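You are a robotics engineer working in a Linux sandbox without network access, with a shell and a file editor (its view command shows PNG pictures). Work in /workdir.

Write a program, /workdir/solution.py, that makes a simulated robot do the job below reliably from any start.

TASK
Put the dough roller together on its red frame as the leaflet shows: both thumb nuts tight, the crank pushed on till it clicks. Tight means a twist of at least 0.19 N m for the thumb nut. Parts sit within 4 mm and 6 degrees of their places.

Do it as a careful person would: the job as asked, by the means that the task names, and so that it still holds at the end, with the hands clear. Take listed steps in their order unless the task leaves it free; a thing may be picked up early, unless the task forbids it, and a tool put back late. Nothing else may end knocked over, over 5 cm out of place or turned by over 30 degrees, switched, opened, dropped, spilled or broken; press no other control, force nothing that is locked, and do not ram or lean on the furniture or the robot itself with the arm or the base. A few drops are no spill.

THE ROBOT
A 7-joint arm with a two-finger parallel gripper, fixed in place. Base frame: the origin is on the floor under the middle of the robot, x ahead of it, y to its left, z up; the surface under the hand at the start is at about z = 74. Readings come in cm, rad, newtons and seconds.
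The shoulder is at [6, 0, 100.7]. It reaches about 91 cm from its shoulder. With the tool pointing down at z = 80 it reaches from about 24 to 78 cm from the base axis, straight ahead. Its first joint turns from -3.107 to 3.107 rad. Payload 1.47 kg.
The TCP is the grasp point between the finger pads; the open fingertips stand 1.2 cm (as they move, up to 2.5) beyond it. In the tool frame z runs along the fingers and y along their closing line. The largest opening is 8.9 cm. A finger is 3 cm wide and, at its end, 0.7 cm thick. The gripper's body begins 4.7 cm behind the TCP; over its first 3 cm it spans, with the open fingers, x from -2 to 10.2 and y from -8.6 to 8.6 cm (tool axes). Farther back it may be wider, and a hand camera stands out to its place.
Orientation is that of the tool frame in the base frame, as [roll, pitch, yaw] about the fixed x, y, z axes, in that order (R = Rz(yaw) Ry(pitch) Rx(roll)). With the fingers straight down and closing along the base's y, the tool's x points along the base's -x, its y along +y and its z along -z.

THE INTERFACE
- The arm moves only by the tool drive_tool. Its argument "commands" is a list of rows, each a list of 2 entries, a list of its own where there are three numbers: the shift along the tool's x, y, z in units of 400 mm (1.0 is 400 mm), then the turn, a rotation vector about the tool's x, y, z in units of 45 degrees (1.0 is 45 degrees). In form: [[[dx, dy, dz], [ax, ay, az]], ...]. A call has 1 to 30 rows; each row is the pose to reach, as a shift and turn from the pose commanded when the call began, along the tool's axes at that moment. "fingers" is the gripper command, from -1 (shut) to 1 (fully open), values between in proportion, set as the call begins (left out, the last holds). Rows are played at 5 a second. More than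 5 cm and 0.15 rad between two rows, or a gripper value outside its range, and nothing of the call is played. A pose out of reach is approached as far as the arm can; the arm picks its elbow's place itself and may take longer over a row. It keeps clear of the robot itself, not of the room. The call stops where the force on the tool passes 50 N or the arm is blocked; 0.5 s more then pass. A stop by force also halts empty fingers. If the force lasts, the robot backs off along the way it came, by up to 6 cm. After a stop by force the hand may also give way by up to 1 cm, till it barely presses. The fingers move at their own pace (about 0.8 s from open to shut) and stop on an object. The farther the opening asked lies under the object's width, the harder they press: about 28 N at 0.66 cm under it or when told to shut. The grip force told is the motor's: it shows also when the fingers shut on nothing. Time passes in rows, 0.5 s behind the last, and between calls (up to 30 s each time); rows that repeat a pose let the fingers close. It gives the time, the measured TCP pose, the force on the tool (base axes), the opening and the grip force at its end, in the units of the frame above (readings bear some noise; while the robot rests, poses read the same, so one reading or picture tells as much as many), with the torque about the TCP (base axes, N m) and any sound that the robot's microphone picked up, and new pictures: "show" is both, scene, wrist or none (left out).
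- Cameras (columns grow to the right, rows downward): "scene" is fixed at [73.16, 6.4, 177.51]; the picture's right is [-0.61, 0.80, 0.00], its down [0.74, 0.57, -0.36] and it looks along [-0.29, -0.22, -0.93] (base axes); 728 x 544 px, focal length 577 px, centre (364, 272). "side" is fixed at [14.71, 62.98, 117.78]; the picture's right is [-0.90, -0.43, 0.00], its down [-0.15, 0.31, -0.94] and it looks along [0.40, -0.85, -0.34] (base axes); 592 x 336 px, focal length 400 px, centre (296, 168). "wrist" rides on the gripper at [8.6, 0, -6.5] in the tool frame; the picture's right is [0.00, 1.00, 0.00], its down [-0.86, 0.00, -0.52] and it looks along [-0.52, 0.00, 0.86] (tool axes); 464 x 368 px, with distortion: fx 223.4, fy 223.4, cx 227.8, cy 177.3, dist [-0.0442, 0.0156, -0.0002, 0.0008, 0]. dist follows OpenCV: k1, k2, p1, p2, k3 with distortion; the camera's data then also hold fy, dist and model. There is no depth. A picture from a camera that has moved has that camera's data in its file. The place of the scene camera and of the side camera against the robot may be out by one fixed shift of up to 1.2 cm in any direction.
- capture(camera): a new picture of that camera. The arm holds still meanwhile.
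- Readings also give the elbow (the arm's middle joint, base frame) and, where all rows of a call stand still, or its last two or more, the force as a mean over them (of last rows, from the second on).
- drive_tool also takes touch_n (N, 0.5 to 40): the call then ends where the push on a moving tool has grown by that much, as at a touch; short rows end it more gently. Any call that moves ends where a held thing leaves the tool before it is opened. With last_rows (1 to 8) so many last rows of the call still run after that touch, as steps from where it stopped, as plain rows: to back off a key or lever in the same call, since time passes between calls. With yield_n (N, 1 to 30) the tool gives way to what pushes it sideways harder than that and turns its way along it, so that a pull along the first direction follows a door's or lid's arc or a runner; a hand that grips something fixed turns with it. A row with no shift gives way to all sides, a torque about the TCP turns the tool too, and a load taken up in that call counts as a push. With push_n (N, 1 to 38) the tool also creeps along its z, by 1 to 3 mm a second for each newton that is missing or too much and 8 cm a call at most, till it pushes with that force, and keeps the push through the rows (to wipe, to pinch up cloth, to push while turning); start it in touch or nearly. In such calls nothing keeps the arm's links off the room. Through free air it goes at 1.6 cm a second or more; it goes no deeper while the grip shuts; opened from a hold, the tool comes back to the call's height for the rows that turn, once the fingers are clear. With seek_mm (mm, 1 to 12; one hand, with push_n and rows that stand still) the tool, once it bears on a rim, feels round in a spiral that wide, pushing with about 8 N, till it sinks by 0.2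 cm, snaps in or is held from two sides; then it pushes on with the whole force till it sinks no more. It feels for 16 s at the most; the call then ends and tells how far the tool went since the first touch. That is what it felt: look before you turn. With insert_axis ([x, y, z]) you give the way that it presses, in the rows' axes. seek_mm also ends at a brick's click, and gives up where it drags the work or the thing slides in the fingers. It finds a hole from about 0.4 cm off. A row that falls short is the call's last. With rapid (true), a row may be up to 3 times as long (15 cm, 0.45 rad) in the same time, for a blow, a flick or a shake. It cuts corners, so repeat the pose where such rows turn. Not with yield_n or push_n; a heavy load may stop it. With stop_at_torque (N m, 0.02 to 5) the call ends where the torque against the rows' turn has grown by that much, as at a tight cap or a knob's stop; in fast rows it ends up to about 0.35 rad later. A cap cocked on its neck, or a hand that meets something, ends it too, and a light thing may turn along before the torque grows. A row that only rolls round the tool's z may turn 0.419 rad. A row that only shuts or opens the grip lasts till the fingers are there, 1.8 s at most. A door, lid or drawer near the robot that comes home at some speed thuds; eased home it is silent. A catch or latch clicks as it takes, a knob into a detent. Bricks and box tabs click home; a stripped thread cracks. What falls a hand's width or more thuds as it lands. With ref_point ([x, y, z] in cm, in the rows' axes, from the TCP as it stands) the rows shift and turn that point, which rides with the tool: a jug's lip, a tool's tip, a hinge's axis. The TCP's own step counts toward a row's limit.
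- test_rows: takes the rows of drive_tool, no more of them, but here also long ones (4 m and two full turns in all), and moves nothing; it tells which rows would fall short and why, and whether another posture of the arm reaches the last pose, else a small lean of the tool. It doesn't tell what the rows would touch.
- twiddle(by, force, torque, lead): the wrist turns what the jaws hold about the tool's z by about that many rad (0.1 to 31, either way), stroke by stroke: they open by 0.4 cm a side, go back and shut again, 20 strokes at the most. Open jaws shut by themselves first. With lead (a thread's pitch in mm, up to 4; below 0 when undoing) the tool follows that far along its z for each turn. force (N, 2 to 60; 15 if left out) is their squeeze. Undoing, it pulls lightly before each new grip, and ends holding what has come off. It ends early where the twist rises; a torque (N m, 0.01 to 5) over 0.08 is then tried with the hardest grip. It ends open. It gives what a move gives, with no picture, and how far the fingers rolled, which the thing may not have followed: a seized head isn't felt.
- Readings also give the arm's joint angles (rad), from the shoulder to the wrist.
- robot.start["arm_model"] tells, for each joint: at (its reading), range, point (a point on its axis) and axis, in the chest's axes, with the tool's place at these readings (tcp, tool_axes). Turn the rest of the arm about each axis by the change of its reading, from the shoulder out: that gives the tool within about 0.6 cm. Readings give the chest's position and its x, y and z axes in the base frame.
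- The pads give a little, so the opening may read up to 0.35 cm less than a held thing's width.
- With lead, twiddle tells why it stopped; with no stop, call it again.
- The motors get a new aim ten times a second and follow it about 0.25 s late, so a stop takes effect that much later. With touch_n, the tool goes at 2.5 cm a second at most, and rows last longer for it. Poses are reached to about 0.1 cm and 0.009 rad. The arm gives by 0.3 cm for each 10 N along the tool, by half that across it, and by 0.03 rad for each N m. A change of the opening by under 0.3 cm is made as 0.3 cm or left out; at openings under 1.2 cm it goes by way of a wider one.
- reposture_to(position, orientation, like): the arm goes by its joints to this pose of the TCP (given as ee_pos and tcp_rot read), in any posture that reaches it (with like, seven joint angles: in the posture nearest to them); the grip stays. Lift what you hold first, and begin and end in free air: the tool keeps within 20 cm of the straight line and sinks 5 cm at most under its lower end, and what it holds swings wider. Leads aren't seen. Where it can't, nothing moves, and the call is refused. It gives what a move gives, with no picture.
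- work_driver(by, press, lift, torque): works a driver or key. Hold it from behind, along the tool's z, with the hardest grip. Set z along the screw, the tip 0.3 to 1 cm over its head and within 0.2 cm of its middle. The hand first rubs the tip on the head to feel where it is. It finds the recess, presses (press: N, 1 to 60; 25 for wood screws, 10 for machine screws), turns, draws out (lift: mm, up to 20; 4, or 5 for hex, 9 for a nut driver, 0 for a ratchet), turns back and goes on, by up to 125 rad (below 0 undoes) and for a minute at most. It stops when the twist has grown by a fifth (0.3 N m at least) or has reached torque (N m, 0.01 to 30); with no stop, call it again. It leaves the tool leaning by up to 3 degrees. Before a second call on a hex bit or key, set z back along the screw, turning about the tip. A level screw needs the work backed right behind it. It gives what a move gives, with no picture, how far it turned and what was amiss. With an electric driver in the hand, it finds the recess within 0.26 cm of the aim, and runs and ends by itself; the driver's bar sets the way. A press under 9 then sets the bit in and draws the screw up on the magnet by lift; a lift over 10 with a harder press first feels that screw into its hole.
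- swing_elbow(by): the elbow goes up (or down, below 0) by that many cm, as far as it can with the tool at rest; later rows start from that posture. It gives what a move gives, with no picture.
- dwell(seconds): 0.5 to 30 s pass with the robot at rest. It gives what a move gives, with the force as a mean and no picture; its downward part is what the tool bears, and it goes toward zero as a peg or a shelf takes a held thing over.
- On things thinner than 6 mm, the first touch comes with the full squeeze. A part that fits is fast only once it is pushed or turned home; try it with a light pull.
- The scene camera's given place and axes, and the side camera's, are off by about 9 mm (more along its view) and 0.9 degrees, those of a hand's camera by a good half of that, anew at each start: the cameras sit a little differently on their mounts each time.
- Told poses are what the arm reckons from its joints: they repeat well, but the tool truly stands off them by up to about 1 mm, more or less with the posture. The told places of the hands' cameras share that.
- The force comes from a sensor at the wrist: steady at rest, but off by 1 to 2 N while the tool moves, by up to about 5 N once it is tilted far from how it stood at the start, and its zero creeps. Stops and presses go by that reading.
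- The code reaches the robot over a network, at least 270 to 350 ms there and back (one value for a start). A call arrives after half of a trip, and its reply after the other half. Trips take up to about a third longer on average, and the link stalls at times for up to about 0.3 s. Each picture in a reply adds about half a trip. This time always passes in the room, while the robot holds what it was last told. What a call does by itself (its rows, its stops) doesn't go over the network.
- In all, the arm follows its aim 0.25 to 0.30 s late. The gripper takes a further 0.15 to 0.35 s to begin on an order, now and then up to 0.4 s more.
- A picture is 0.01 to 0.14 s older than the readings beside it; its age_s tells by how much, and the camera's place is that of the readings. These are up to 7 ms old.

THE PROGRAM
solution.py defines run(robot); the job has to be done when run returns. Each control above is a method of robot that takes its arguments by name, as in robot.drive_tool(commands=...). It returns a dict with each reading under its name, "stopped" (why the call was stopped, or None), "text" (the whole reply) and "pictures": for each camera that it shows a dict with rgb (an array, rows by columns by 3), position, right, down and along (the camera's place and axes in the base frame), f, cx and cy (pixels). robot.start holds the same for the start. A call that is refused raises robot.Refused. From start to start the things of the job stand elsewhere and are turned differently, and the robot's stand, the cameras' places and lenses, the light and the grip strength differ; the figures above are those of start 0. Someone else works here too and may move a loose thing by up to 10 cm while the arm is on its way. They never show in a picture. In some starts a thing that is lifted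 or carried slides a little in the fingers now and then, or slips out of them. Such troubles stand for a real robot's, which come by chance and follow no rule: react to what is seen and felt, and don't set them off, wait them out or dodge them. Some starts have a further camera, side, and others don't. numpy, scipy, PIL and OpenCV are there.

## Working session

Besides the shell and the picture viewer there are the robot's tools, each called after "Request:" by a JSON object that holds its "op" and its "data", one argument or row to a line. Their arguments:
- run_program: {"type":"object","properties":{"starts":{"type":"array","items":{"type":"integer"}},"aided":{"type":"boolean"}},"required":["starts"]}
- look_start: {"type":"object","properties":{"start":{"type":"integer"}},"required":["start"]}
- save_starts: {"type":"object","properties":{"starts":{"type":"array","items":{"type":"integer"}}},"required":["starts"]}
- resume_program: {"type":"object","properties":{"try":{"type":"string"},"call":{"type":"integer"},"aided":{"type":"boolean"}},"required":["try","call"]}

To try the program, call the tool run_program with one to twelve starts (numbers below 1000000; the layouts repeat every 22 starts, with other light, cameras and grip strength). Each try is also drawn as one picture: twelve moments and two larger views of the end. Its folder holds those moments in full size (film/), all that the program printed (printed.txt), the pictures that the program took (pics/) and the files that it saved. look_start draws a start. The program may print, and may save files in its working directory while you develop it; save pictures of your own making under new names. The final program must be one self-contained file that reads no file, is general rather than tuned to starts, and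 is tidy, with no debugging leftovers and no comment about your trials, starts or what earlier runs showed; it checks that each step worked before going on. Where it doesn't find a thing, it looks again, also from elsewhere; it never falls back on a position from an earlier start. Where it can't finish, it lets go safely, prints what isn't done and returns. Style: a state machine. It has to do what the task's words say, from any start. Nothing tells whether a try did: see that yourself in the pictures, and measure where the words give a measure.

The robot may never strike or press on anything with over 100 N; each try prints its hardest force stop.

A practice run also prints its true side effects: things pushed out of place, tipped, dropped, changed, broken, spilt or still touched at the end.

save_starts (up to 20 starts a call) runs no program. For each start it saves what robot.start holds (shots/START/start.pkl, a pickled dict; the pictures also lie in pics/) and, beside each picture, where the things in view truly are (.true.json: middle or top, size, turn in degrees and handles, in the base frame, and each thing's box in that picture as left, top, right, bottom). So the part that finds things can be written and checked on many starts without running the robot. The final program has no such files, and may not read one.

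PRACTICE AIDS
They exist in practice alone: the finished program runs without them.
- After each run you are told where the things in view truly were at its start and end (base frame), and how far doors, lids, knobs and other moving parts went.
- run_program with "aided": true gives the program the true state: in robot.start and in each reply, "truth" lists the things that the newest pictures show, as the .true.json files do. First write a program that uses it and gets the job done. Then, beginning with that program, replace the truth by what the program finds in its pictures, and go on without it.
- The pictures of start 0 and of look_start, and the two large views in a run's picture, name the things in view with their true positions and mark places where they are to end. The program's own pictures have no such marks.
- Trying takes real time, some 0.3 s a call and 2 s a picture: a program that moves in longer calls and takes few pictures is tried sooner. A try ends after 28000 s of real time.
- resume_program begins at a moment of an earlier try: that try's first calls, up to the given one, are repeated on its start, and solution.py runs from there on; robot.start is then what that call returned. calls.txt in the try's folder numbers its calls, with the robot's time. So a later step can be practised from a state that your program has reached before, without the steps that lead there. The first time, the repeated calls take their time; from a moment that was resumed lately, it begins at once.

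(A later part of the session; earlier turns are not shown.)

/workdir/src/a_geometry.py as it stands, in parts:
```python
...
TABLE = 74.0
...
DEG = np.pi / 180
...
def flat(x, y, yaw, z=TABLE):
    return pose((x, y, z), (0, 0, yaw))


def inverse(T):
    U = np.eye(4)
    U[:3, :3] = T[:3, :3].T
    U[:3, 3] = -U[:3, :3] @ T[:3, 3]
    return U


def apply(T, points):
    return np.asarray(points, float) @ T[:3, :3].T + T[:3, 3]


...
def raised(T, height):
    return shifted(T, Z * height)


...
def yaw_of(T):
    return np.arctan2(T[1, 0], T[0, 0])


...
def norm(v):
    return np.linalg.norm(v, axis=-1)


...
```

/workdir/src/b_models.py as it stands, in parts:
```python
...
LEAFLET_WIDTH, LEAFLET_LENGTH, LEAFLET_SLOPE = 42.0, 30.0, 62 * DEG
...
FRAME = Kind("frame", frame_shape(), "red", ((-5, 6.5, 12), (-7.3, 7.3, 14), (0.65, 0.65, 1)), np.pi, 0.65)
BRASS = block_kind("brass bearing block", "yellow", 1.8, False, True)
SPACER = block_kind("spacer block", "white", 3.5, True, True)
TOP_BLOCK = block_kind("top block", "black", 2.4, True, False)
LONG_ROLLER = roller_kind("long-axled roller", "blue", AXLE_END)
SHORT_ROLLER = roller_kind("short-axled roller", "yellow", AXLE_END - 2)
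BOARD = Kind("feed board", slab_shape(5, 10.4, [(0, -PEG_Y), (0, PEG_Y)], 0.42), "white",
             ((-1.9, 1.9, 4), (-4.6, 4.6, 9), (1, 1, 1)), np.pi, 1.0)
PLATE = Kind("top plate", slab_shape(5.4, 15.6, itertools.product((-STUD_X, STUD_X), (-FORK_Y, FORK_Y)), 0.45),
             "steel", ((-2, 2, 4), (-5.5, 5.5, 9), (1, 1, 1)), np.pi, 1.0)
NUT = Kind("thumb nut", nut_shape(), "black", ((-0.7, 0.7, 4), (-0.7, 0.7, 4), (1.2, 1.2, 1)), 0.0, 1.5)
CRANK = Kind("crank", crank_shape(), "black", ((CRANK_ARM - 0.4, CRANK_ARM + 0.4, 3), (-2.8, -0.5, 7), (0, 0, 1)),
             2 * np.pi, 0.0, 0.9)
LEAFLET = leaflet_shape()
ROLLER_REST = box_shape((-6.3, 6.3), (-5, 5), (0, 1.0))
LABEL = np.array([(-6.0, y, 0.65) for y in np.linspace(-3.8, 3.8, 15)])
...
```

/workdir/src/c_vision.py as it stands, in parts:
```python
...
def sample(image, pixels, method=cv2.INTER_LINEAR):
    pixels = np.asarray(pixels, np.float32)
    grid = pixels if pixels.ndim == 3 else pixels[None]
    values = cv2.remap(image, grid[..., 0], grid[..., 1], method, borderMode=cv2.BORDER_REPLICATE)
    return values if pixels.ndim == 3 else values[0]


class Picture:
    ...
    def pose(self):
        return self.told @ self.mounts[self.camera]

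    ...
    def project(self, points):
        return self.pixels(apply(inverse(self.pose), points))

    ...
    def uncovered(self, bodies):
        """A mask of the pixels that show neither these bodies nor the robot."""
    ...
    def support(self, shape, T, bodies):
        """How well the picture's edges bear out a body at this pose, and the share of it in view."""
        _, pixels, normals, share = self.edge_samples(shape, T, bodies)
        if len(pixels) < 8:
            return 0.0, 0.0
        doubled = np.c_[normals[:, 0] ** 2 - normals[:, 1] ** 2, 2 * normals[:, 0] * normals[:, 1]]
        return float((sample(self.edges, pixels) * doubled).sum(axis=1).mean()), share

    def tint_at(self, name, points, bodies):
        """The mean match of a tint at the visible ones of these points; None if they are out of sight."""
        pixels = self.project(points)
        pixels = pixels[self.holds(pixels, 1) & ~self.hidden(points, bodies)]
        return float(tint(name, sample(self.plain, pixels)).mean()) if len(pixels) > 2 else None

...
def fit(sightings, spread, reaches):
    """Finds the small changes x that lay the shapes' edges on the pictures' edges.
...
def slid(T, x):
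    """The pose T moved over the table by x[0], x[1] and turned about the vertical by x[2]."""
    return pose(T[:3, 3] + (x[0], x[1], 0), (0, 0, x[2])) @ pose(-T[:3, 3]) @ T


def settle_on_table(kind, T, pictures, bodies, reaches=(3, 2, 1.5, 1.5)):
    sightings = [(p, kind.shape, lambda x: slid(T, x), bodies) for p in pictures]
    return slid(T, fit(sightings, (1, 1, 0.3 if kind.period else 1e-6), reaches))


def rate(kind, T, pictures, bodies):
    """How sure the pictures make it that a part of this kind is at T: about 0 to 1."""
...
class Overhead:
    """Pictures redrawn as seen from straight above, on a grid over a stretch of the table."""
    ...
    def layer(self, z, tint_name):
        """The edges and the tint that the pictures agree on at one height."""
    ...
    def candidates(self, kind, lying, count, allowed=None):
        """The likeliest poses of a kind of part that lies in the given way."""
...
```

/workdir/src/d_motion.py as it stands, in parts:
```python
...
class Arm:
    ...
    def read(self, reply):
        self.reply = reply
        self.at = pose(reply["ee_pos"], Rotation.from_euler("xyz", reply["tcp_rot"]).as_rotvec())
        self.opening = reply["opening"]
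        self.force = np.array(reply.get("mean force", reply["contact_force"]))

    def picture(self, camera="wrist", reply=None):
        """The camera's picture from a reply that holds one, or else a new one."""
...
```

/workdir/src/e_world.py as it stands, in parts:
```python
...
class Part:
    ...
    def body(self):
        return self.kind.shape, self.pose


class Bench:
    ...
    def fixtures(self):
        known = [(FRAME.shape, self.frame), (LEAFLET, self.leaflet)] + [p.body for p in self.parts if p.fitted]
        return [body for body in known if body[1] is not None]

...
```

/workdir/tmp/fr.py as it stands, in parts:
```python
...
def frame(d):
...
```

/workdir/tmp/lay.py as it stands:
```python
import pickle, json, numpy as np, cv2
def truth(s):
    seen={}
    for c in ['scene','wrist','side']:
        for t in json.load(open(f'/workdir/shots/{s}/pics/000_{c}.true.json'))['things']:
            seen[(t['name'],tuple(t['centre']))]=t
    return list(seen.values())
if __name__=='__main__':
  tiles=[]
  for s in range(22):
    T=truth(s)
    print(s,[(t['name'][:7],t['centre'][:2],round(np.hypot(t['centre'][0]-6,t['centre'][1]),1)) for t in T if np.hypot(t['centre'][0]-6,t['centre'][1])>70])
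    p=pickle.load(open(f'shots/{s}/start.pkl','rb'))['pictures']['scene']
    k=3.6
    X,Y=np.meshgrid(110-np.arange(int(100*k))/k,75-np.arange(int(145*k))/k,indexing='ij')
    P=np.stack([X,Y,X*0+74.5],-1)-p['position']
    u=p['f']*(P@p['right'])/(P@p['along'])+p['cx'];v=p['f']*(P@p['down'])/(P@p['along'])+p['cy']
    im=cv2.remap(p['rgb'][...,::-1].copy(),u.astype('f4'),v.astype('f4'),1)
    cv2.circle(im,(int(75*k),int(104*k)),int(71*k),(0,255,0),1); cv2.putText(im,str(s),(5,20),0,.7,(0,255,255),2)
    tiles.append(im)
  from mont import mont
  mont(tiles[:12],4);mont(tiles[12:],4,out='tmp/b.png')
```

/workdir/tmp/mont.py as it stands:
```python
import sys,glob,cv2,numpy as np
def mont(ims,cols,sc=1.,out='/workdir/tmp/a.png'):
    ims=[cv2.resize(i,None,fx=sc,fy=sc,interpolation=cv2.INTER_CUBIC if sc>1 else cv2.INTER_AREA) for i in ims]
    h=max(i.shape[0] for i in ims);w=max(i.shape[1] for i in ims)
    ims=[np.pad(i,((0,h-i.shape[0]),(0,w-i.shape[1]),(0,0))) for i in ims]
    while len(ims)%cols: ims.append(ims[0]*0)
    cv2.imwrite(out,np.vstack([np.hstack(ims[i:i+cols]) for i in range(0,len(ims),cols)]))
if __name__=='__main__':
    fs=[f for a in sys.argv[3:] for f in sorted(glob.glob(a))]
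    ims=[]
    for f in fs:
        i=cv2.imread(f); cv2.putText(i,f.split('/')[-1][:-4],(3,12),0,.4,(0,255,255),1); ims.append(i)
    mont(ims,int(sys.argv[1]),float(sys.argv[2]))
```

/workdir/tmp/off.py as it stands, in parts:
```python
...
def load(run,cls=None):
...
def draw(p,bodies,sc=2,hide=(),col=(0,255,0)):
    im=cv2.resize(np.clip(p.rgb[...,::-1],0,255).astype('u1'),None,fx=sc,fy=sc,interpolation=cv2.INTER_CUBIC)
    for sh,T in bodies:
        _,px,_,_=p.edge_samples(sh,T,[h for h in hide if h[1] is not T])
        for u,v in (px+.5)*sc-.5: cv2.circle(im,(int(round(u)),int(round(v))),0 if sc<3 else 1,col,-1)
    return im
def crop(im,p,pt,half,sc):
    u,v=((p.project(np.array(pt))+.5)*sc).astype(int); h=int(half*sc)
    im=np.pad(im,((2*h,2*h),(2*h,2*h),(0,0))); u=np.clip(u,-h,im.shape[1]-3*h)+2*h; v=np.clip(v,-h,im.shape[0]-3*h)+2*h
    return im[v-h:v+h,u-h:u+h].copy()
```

View /workdir/tmp/a.png

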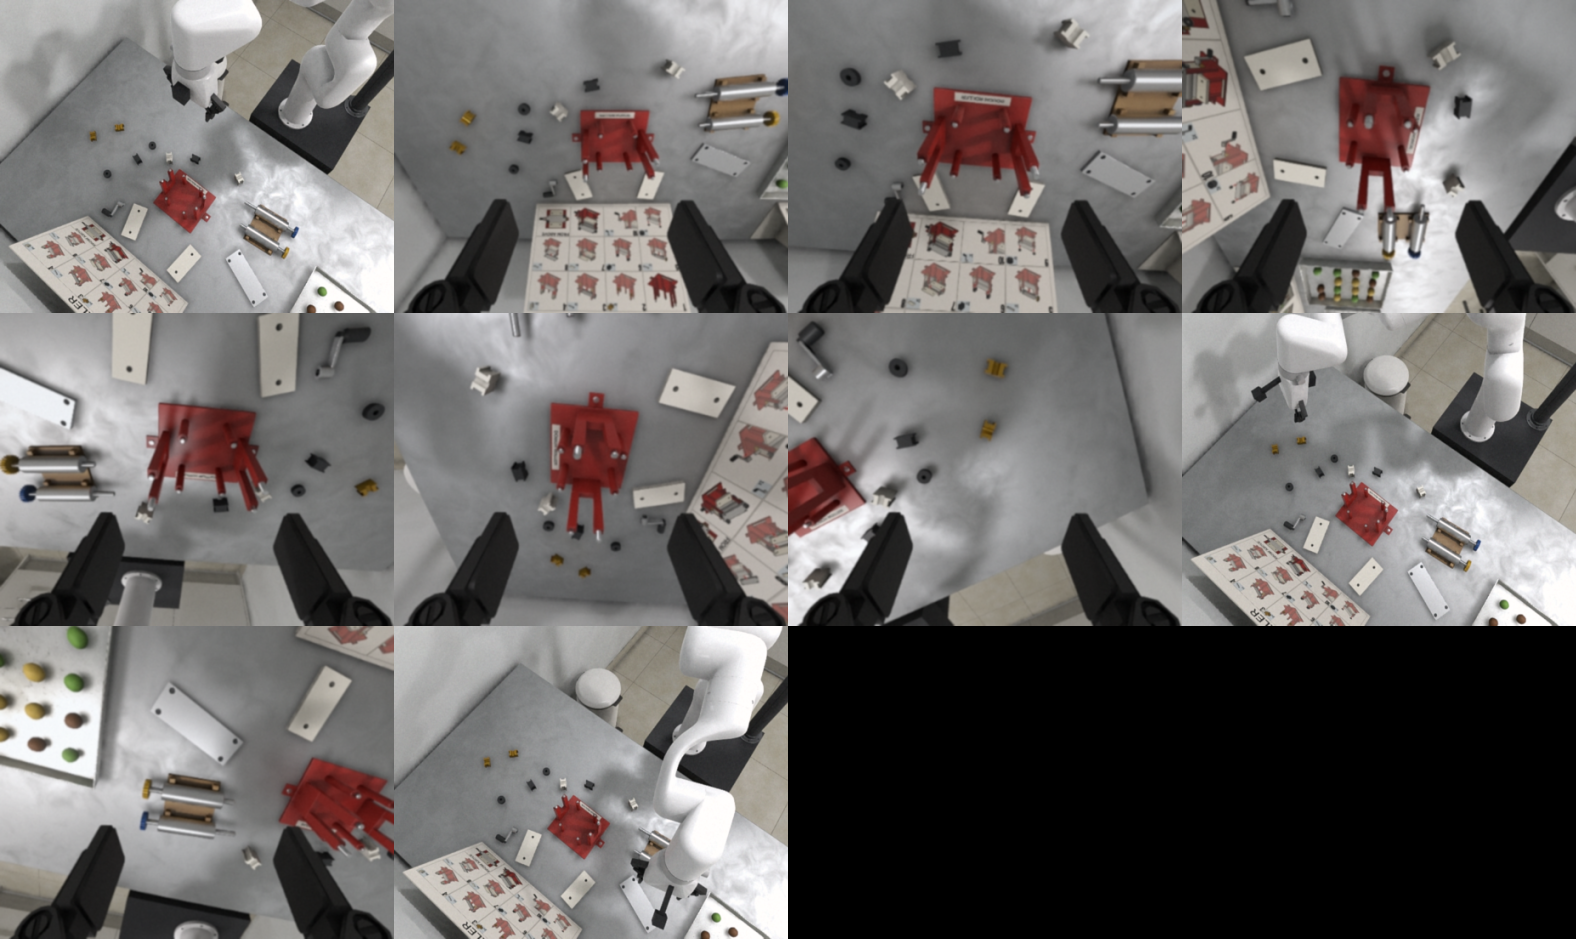

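```bash
cd /workdir; cat > tmp/t2.py <<'E'
exec(open('/workdir/tmp/off.py').read())
def remounted(picture, T, x):
    P = picture.pose
    return P @ inverse(pose(x[:3], x[3:6])) @ inverse(P) @ T
def calibrate(b,views):
    c=b.frame[:2,3]
    guesses=[g for p in views for g in Overhead([p],[],c,(18,18),.3).candidates(FRAME,FRAME.upright,1)]
    yaw=np.angle(np.sum(np.exp(4j*np.array([yaw_of(g) for g in guesses]))))/4
    mid=np.median([g[:2,3] for g in guesses],axis=0)
    print([round(yaw_of(g)/DEG) for g in guesses])
    opts=[flat(*mid,yaw+k*np.pi/2) for k in range(4)]
    lab=[np.mean([p.tint_at('white',apply(T,LABEL),[(FRAME.shape,raised(T,-.1))]) or 0 for p in views]) for T in opts]
    T=opts[int(np.argmax(lab))]
    x=fit([(p,FRAME.shape,lambda x,p=p:remounted(p,slid(T,x[6:]),x),[]) for p in views],(.5,.5,.5,.01,.01,.01,1,1,.1),(8,6,4,3,2,1.5,1.5,1.5))
    b.arm.mounts['wrist']=b.arm.mounts['wrist']@pose(x[:3],x[3:6]); b.frame=slid(T,x[6:])
    print(np.array(lab),x,b.frame[:2,3],yaw_of(b.frame)/DEG,np.array([p.support(FRAME.shape,b.frame,[]) for p in views]).T)
if __name__=='__main__':
  ims=[]
  for s in (0,1,2,4,5):
    b,pics,log=load(f'009_start{s}')
    o=Overhead(pics[:2],[],(55,0),(40,65),.5)
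    _,col=o.layer(TABLE+2,'red')
    m=cv2.blur(col.astype('f4'),(29,29)); c=o.grid[np.unravel_index(m.argmax(),m.shape)]
    b.frame=flat(*c,0); t=time.time()
    calibrate(b,pics[2:6]); print(time.time()-t)
    for p in pics[2:6]:
        x=fit([(p,FRAME.shape,lambda x:slid(b.frame,x),[])],(1,1,.1),(2,1.5,1.5)); print('   ',x)
    ims+=[crop(draw(p,[(FRAME.shape,b.frame)],2),p,b.frame[:3,3]+Z*7,100,2) for p in pics[2:6]]
  mont(ims[:12],4)
E
python3 tmp/t2.py
```

```text
[0, 0, 0, 0]
[0.634 0.    0.    0.   ] [-0.227 -0.353  0.279 -0.007 -0.008 -0.004 -0.198  0.106  0.002] [ 55.802 -13.444] 0.08978478377367119 [[0.482 0.511 0.498 0.505]
 [1.    0.984 1.    0.997]]
1.303400993347168
    [-0.02   0.005 -0.001]
    [ 0.016 -0.002  0.   ]
    [-0.016 -0.004 -0.   ]
    [ 0.006 -0.014 -0.001]
[0, 0, 0, 0]
[0.486 0.    0.017 0.   ] [-0.151  0.275  1.247 -0.01  -0.004 -0.002  0.066  0.081 -0.002] [ 55.766 -18.619] -0.08610675700666173 [[0.489 0.489 0.488 0.51 ]
 [1.    0.994 1.    0.983]]
1.571988582611084
    [ 0.022 -0.002 -0.001]
    [-0.008  0.015 -0.001]
    [ 0.012 -0.009 -0.001]
    [-0.006  0.019  0.001]
[0, 0, 0, 0]
[0.338 0.    0.    0.007] [ 0.046 -0.261  0.79   0.004  0.009  0.006 -0.126 -0.048  0.004] [55.824  1.652] 0.2178012127811118 [[0.506 0.536 0.491 0.496]
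 [0.999 0.996 0.999 0.979]]
1.203766107559204
    [-0.001  0.006  0.   ]
    [ 0.004 -0.004 -0.   ]
    [0.005 0.003 0.001]
    [ 0.002 -0.014 -0.001]
[0, 0, 0, 0]
[0.688 0.    0.    0.015] [-0.057 -0.128  0.665  0.002  0.001  0.    -0.181  0.158 -0.006] [60.619 -3.542] -0.34841027414547665 [[0.484 0.512 0.507 0.479]
 [0.999 0.997 1.    0.981]]
1.1943533420562744
    [-0.011  0.004  0.   ]
    [ 0.018  0.001 -0.002]
    [ 0.002 -0.001  0.   ]
    [ 0.002 -0.02  -0.   ]
[0, 0, 0, 0]
[0.906 0.    0.022 0.004] [-0.049 -0.226 -0.732 -0.002  0.007  0.004  0.112  0.035 -0.002] [ 60.662 -13.315] -0.12027870442203277 [[0.513 0.532 0.504 0.475]
 [1.    0.996 1.    0.994]]
1.2342286109924316
    [ 0.006  0.005 -0.   ]
    [ 0.002 -0.007 -0.001]
    [0.005 0.001 0.001]
    [-0.003 -0.003  0.   ]
```

View /workdir/tmp/a.png

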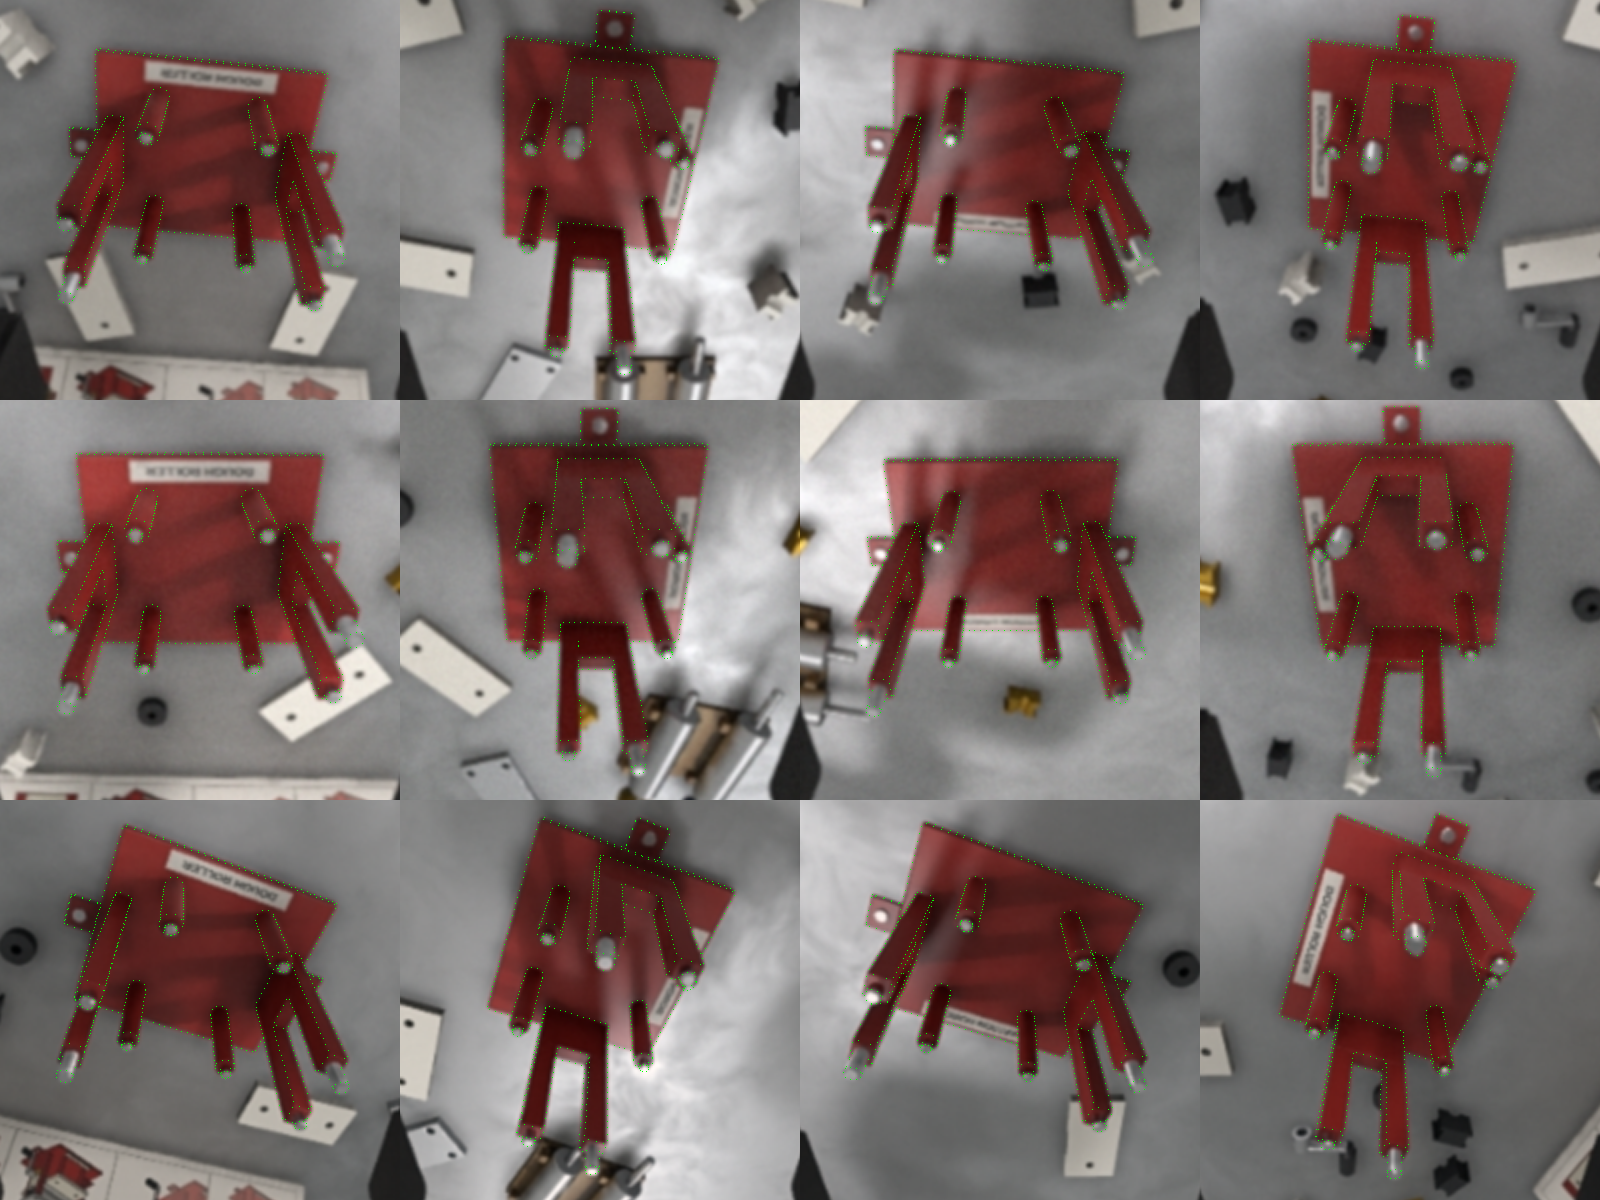

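```bash
cd /workdir; cat tmp/lf.py | head -50; python3 - <<'E'
import sys; sys.path.insert(0,'tmp')
from lay import truth
for s in range(22):
    T=truth(s)
    print(s,len(T),[ (t['name'][:9],t['centre'][:2]) for t in T if t['name'] not in ('brass bearing block','spacer block','top block','long-axled roller','short-axled roller','feed board','top plate','crank','thumb nut')][:3], 'x',min(t['centre'][0] for t in T),max(t['centre'][0] for t in T),'y',min(t['centre'][1] for t in T),max(t['centre'][1] for t in T))
E
python3 tmp/lay.py >/dev/null
```

```text
import pickle,sys,cv2,numpy as np
sys.path.insert(0,'tmp')
from mont import mont
L=pickle.load(open('runs/007_start11/log.pkl','rb'))
def lab(i,t):
    i=np.ascontiguousarray(i);cv2.putText(i,t,(2,10),0,.3,(0,255,255),1);return i
g=lambda i:(255*(i/255.)**.65).astype('u1')
mont([lab(g(l['pictures']['wrist']['rgb'][70:280,125:335,::-1]),str(i)+l['tag']) for i,l in enumerate(L) if i in (13,14,15,17,18,19,27,28,29,30,31,25)],4,2.3,'tmp/b.png')
0 14 [] x 39.3 72.5 y -53.7 16.0
1 14 [] x 40.4 75.2 y -52.6 12.1
2 14 [] x 36.4 79.7 y -37.7 31.7
3 15 [('roller re', [47.2, -2.1])] x 27.1 77.3 y -57.3 2.2
4 14 [] x 39.7 78.2 y -41.7 20.9
5 14 [] x 38.1 74.0 y -49.1 12.1
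6 15 [('roller re', [47.6, 20.3])] x 33.5 78.2 y -38.3 31.4
7 14 [] x 35.7 73.0 y -37.6 34.3
8 14 [] x 34.5 75.0 y -49.1 14.5
9 14 [] x 41.4 74.9 y -43.5 19.4
10 14 [] x 42.4 74.8 y -51.3 19.6
11 14 [] x 36.3 74.1 y -55.4 10.8
12 14 [] x 40.5 71.7 y -41.2 29.3
13 14 [] x 37.0 72.0 y -31.0 30.4
14 16 [('roller re', [44.5, 11.4]), ('chilled d', [51.7, 36.4])] x 40.0 75.4 y -50.1 36.4
15 14 [] x 33.0 79.6 y -32.3 30.6
16 14 [] x 25.4 86.7 y 3.4 63.3
17 14 [] x 36.2 70.2 y -53.1 6.2
18 14 [] x 38.2 75.3 y -55.9 17.0
19 14 [] x 45.9 77.8 y -46.8 12.8
20 15 [('roller re', [48.0, 4.3])] x 38.2 74.1 y -48.6 16.4
21 14 [] x 43.3 82.5 y -34.2 17.2
```

View /workdir/tmp/b.png

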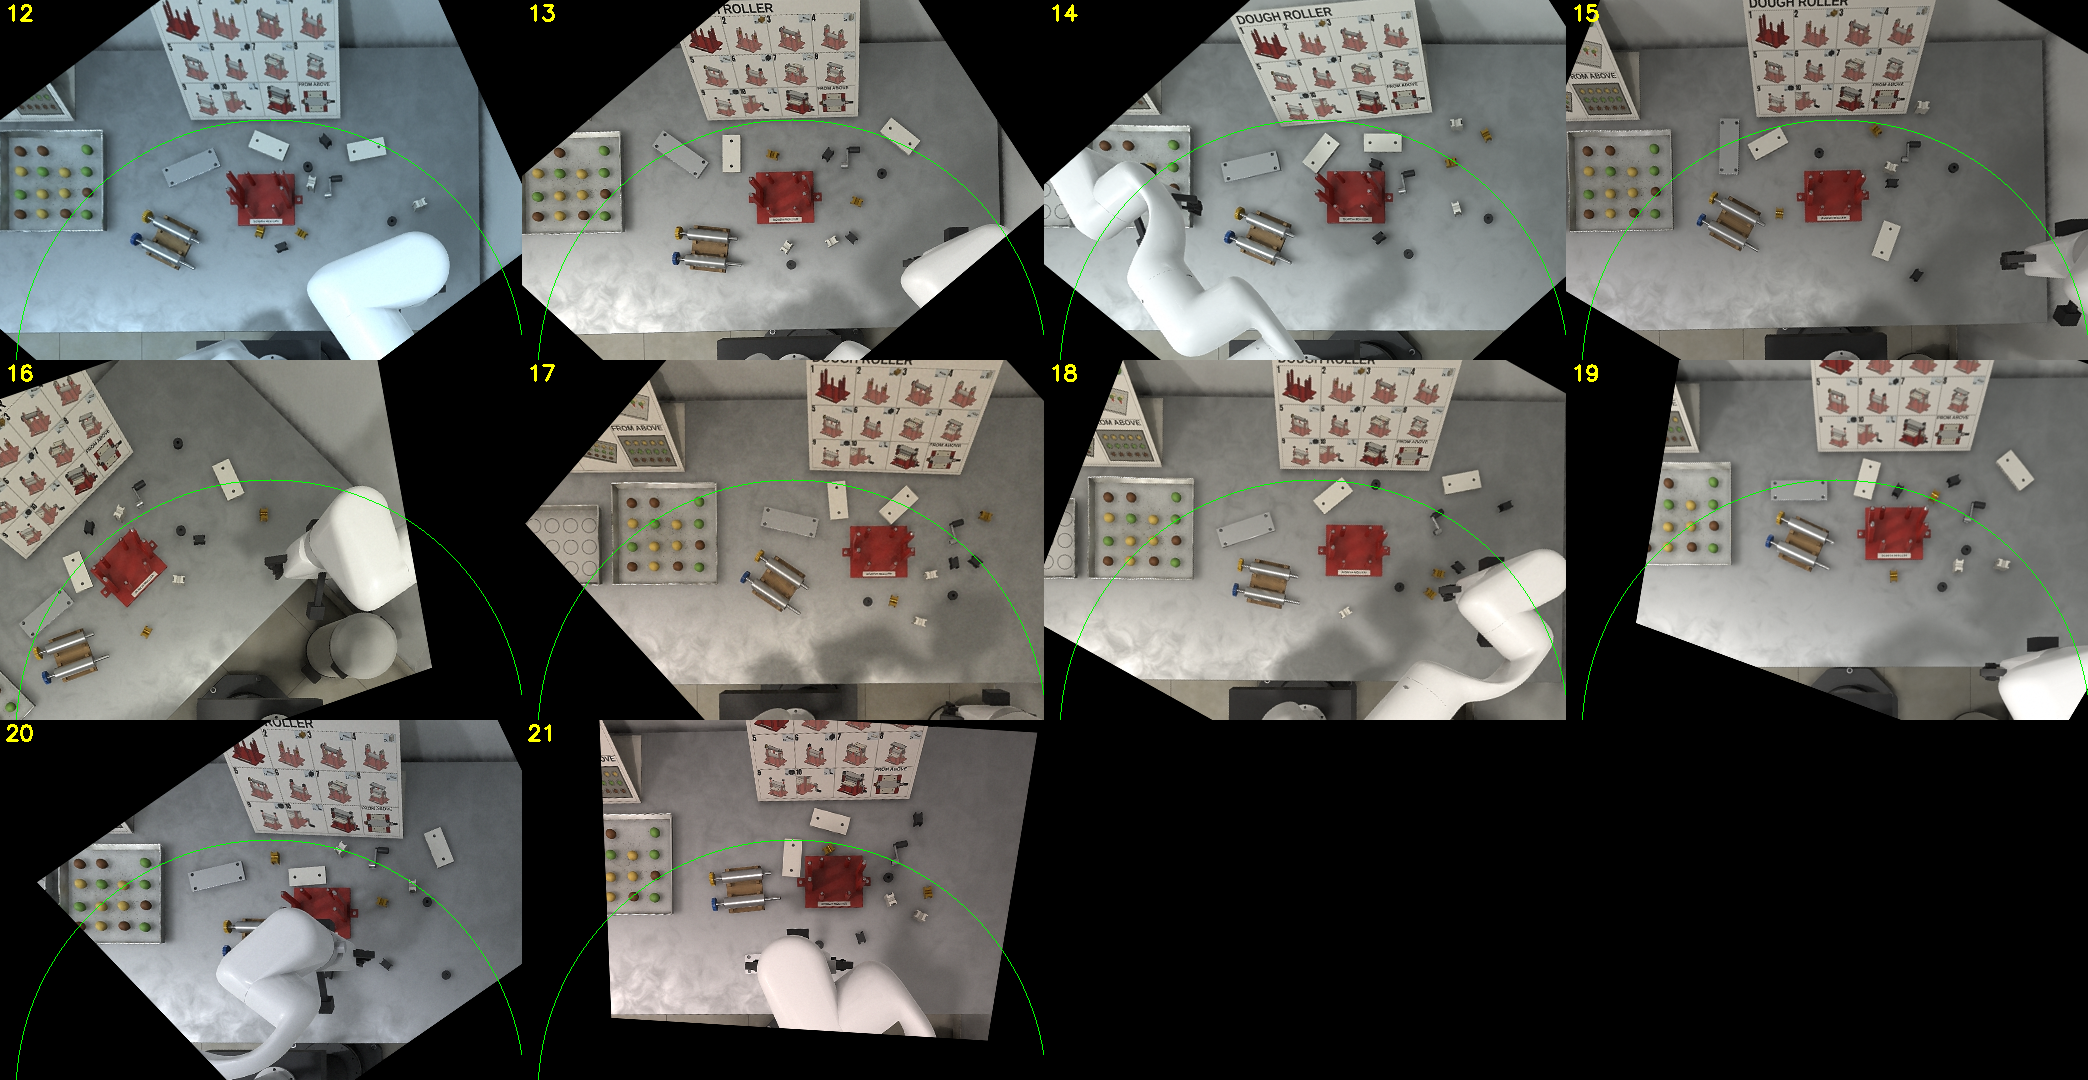

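```bash
cd /workdir; cat > src/f_survey.py <<'E'
# ---------------------------------------------------------------- finding things

def remounted(picture, T, x):
    """Where a thing at T would seem to be if the camera sat otherwise on its mount by x."""
    return picture.pose @ inverse(pose(x[:3], x[3:6])) @ inverse(picture.pose) @ T


def spot_frame(pictures):
    """The rough place of the frame, as the largest red patch on the table; None if there is none."""
    overhead = Overhead(pictures, [], (50, 0), (45, 70), 0.5)
    red = cv2.blur(overhead.layer(TABLE + 2, "red")[1].astype(np.float32), (29, 29))
    return overhead.grid[np.unravel_index(red.argmax(), red.shape)] if red.max() > 0.45 else None


def measure_frame(bench, near, views):
    """Finds the frame's pose and the true mount of the hand's camera together, from views all round."""
    guesses = [T for p in views for T in Overhead([p], [], near, (18, 18), 0.3).candidates(FRAME, FRAME.upright, 1)]
    if len(guesses) < 3:
        return False
    yaw = np.angle(np.exp(4j * np.array([yaw_of(T) for T in guesses])).sum()) / 4
    middle = np.median([T[:2, 3] for T in guesses], axis=0)
    T = max((flat(*middle, yaw + k * np.pi / 2) for k in range(4)),
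            key=lambda T: sum(p.tint_at("white", apply(T, LABEL), [(FRAME.shape, raised(T, -0.1))]) or 0 for p in views))
    sightings = [(p, FRAME.shape, lambda x, p=p: remounted(p, slid(T, x[6:]), x), []) for p in views]
    x = fit(sightings, (0.5, 0.5, 0.5, 0.01, 0.01, 0.01, 1, 1, 0.1), (8, 6, 4, 3, 2, 1.5, 1.5, 1.5))
    if min(p.support(FRAME.shape, place(x), [])[0] for p, _, place, _ in sightings) < 0.3:
        return False
    bench.arm.mounts["wrist"] = bench.arm.mounts["wrist"] @ pose(x[:3], x[3:6])
    bench.frame = slid(T, x[6:])
    return True


def align_fixed_camera(bench, pictures, reaches):
    """Finds the scene camera's true mount from the things whose places the hand's camera has measured."""
    bodies = [body for body in bench.bodies() if body[0] is not ROLLER_REST]
    sightings = [(p, shape, lambda x, p=p, T=T: remounted(p, T, x), [b for b in bench.fixtures() if b[1] is not T])
                 for p in pictures for shape, T in bodies]
    x = fit(sightings, (1, 1, 1, 0.015, 0.015, 0.015), reaches)
    bench.arm.mounts["scene"] = bench.arm.mounts["scene"] @ pose(x[:3], x[3:6])


def find_leaflet(bench, pictures):
    """The pose of the leaflet, which stands behind the frame."""
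    slope = pose(turn=(0, -LEAFLET_SLOPE, 0))
    guesses = np.array([bench.frame @ flat(x, y, yaw * DEG, 0) @ slope
                        for x in np.arange(14, 36, 1.0) for y in np.arange(-18, 18, 1.5) for yaw in range(-12, 13, 2)])
    rim, inward = LEAFLET.points[::3], np.cross(Z, LEAFLET.tangents[::3]) * -0.9
    score = np.zeros(len(guesses))
    for picture in pictures:
        level, seen = picture.plain.mean(axis=2), picture.uncovered([(FRAME.shape, bench.frame)])
        inner, outer = (picture.project(points @ guesses[:, :3, :3].transpose(0, 2, 1) + guesses[:, None, :3, 3])
                        for points in (rim + inward, rim - inward))
        step = np.clip(sample(level, inner) - sample(level, outer), -0.2, 0.2)
        score += (step * sample(seen, inner) * sample(seen, outer)).mean(axis=1)
    T = guesses[score.argmax()]
    return slid(T, fit([(p, LEAFLET, lambda x: slid(T, x), bench.fixtures()) for p in pictures], (1, 1, 0.05), (5, 3, 2)))
E
cat > tmp/t3.py <<'E'
exec(open('/workdir/tmp/off.py').read())
ims=[]
for s in map(int,sys.argv[1:]):
    b,pics,log=load(f'009_start{s}')
    c=spot_frame(pics[:2]); print(measure_frame(b,c,pics[2:6]))
    W=[p for p in pics if p.camera=='wrist']; S=[p for p in pics if p.camera=='scene']
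    t=time.time();b.leaflet=find_leaflet(b,W); L=inverse(b.frame)@b.leaflet; print('leaflet',L[:3,3],yaw_of(L)/DEG,time.time()-t)
    align_fixed_camera(b,S[1:],(10,7,5,3,2,1.5))
    ims+=[cv2.resize(draw(p,b.bodies(),1),(464,368)) for p in (S[1],W[0],W[1],W[5])]
    tr=truth(s)
    for name,P in (('wrist',W),('scene',S),('both',W+S)):
      t=time.time()
      o=Overhead(P,b.bodies(),apply(b.frame,(0,-7,0))[:2],(33,48),.2)
      print(name)
      for kind in (LONG_ROLLER,SHORT_ROLLER,PLATE,BOARD,CRANK,BRASS,SPACER,TOP_BLOCK,NUT):
        out=[]
        for T in o.candidates(kind,kind.upright,4):
            T=settle_on_table(kind,T,P,b.bodies())
            near=min(tr,key=lambda t:norm(t['centre'][:2]-T[:2,3])); d=norm(near['centre'][:2]-T[:2,3])
            out.append(f"{rate(kind,T,P,b.bodies()):.2f} "+('OK' if near['name']==kind.name and d<3 else near['name'][:5] if d<6 else '-')+f" {d:.1f}")
        print('  ',kind.name[:10].ljust(10),' | '.join(out))
      print(time.time()-t)
mont(ims,4)
E
python3 tmp/t3.py 0 1
```

```text
True
leaflet [23.643 -1.393  0.   ] 0.6679809225019286 0.5841531753540039
wrist
   long-axled 0.39 OK 0.5 | 0.03 short 2.1
   short-axle 0.39 OK 0.5 | 0.05 long- 2.6 | 0.04 short 4.8 | 0.04 short 4.2
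   top plate  0.62 OK 0.1 | 0.22 feed  2.6 | 0.22 feed  2.5 | 0.26 feed  1.9
   feed board 0.73 OK 0.1 | 0.77 OK 0.0 | 0.24 top p 2.5 | 0.24 feed  3.0
   crank      0.39 OK 2.4 | 0.16 - 7.3 | 0.06 short 4.9 | 0.07 space 3.5
   brass bear 0.32 OK 0.0 | 0.28 OK 0.0 | 0.03 OK 1.8 | 0.05 OK 1.8
   spacer blo 0.31 OK 0.0 | 0.26 OK 0.1 | 0.03 OK 1.8 | 0.03 OK 1.8
   top block  0.42 OK 0.0 | 0.35 OK 0.1 | 0.08 short 2.6 | 0.08 short 3.2
   thumb nut  0.68 OK 0.0 | 0.62 OK 0.0 | 0.23 top b 0.9 | 0.18 top b 0.6
18.555776357650757
scene
   long-axled 0.33 OK 0.3 | 0.05 short 2.4
   short-axle 0.36 OK 0.8 | 0.03 long- 2.6 | 0.03 short 4.2 | 0.03 short 5.7
   top plate  0.66 OK 0.2 | 0.18 feed  2.0 | 0.26 top p 4.2 | 0.19 top p 4.7
   feed board 0.71 OK 0.1 | 0.71 OK 0.4 | 0.25 top p 2.6 | 0.23 feed  3.3
   crank      0.39 OK 2.7 | 0.11 - 7.8 | 0.10 - 6.9 | 0.14 space 3.5
   brass bear 0.25 OK 1.1 | 0.34 OK 1.0 | 0.09 OK 2.7 | 0.07 - 7.3
   spacer blo 0.24 OK 0.2 | 0.24 OK 0.4 | 0.10 feed  4.8 | 0.16 feed  4.9
   top block  0.30 OK 0.6 | 0.40 OK 0.4 | 0.15 - 6.2 | 0.14 crank 2.1
   thumb nut  0.63 OK 0.7 | 0.63 OK 0.7 | 0.13 top b 0.7 | 0.26 top b 1.1
18.4101402759552
both
   long-axled 0.29 OK 0.2 | 0.05 short 2.3
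   short-axle 0.31 OK 0.7 | 0.04 long- 2.9 | 0.03 short 4.3 | 0.03 short 5.8
   top plate  0.53 OK 0.1 | 0.21 feed  1.9 | 0.19 feed  2.0 | 0.20 top p 4.7
   feed board 0.64 OK 0.0 | 0.52 OK 0.0 | 0.23 feed  3.1 | 0.22 top p 2.6
   crank      0.28 OK 2.6 | 0.12 - 7.0 | 0.09 space 3.4 | 0.04 - 7.9
   brass bear 0.19 OK 1.1 | 0.06 OK 0.6 | 0.04 OK 0.5 | 0.03 - 7.9
   spacer blo 0.22 OK 0.1 | 0.26 OK 0.0 | 0.03 OK 1.7 | 0.04 OK 1.8
   top block  0.22 OK 0.6 | 0.32 OK 0.0 | 0.09 crank 2.1 | 0.11 - 7.1
   thumb nut  0.36 OK 0.8 | 0.50 OK 0.0 | 0.19 top b 0.5 | 0.13 crank 1.9
20.915648460388184
True
leaflet [23.763 -0.213  0.   ] -1.1418693005950904 0.6923041343688965
wrist
   long-axled 0.40 OK 0.4 | 0.06 short 2.0
   short-axle 0.40 OK 0.7 | 0.06 feed  4.8 | 0.07 short 4.3 | 0.02 long- 5.3
   top plate  0.67 OK 0.1 | 0.25 top p 4.3 | 0.23 feed  1.7 | 0.22 feed  2.7
   feed board 0.72 OK 0.2 | 0.71 OK 0.2 | 0.20 top p 2.5 | 0.22 top p 2.8
   crank      0.43 OK 2.3 | 0.14 - 7.3 | 0.10 top b 4.9 | 0.12 top b 4.6
   brass bear 0.34 OK 0.1 | 0.40 OK 0.1 | 0.07 OK 1.6 | 0.04 OK 1.9
   spacer blo 0.31 OK 0.2 | 0.28 OK 0.2 | -0.03 long- 3.6 | 0.04 long- 3.8
   top block  0.39 OK 0.2 | 0.41 OK 0.2 | 0.09 OK 1.3 | 0.07 - 6.6
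   thumb nut  0.68 OK 0.2 | 0.57 OK 0.2 | 0.22 top b 0.8 | 0.16 top b 0.8
19.41545820236206
scene
   long-axled 0.34 OK 1.9 | 0.03 short 1.2 | 0.02 - 8.0
   short-axle 0.32 OK 1.5 | 0.11 feed  3.2 | 0.04 short 3.1 | 0.04 brass 4.2
   top plate  0.55 OK 1.9 | 0.22 feed  1.8 | 0.21 feed  4.0 | 0.17 top p 5.4
   feed board 0.76 OK 1.6 | 0.78 OK 1.8 | 0.30 OK 1.4 | 0.25 feed  4.4
   crank      0.43 OK 0.9 | 0.16 - 7.1 | 0.18 top b 5.3 | 0.11 short 5.7
   brass bear 0.36 OK 1.6 | 0.31 OK 1.4 | 0.09 - 8.9 | 0.09 OK 2.9
   spacer blo 0.26 OK 1.3 | 0.32 OK 1.7 | 0.11 long- 1.9 | 0.17 feed  3.2
   top block  0.35 OK 1.3 | 0.45 OK 1.4 | 0.18 crank 3.9 | 0.15 - 8.2
   thumb nut  0.68 OK 1.7 | 0.66 OK 1.8 | 0.19 top b 2.0 | 0.18 top b 1.1
16.379993438720703
both
   long-axled 0.19 OK 1.8 | 0.02 short 1.1
   short-axle 0.15 OK 1.5 | 0.08 short 3.0 | 0.02 long- 5.5 | 0.03 short 5.9
   top plate  0.40 OK 0.1 | 0.12 feed  1.0 | 0.16 feed  3.9 | 0.11 short 3.1
   feed board 0.54 OK 1.6 | 0.49 OK 0.2 | 0.18 feed  4.4 | 0.19 OK 1.5
   crank      0.25 OK 2.4 | 0.09 top b 5.4 | 0.09 top b 4.8 | 0.08 thumb 3.7
   brass bear 0.32 OK 0.1 | 0.25 OK 0.1 | 0.04 - 8.7
   spacer blo 0.17 OK 1.7 | 0.09 feed  5.6 | 0.10 OK 1.3 | 0.04 feed  4.8
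   top block  0.28 OK 0.2 | 0.23 OK 1.4 | 0.00 thumb 1.7 | 0.05 crank 3.5
   thumb nut  0.50 OK 1.8 | 0.46 OK 0.2 | 0.16 top b 0.9 | 0.19 OK 1.7
22.267484426498413
```

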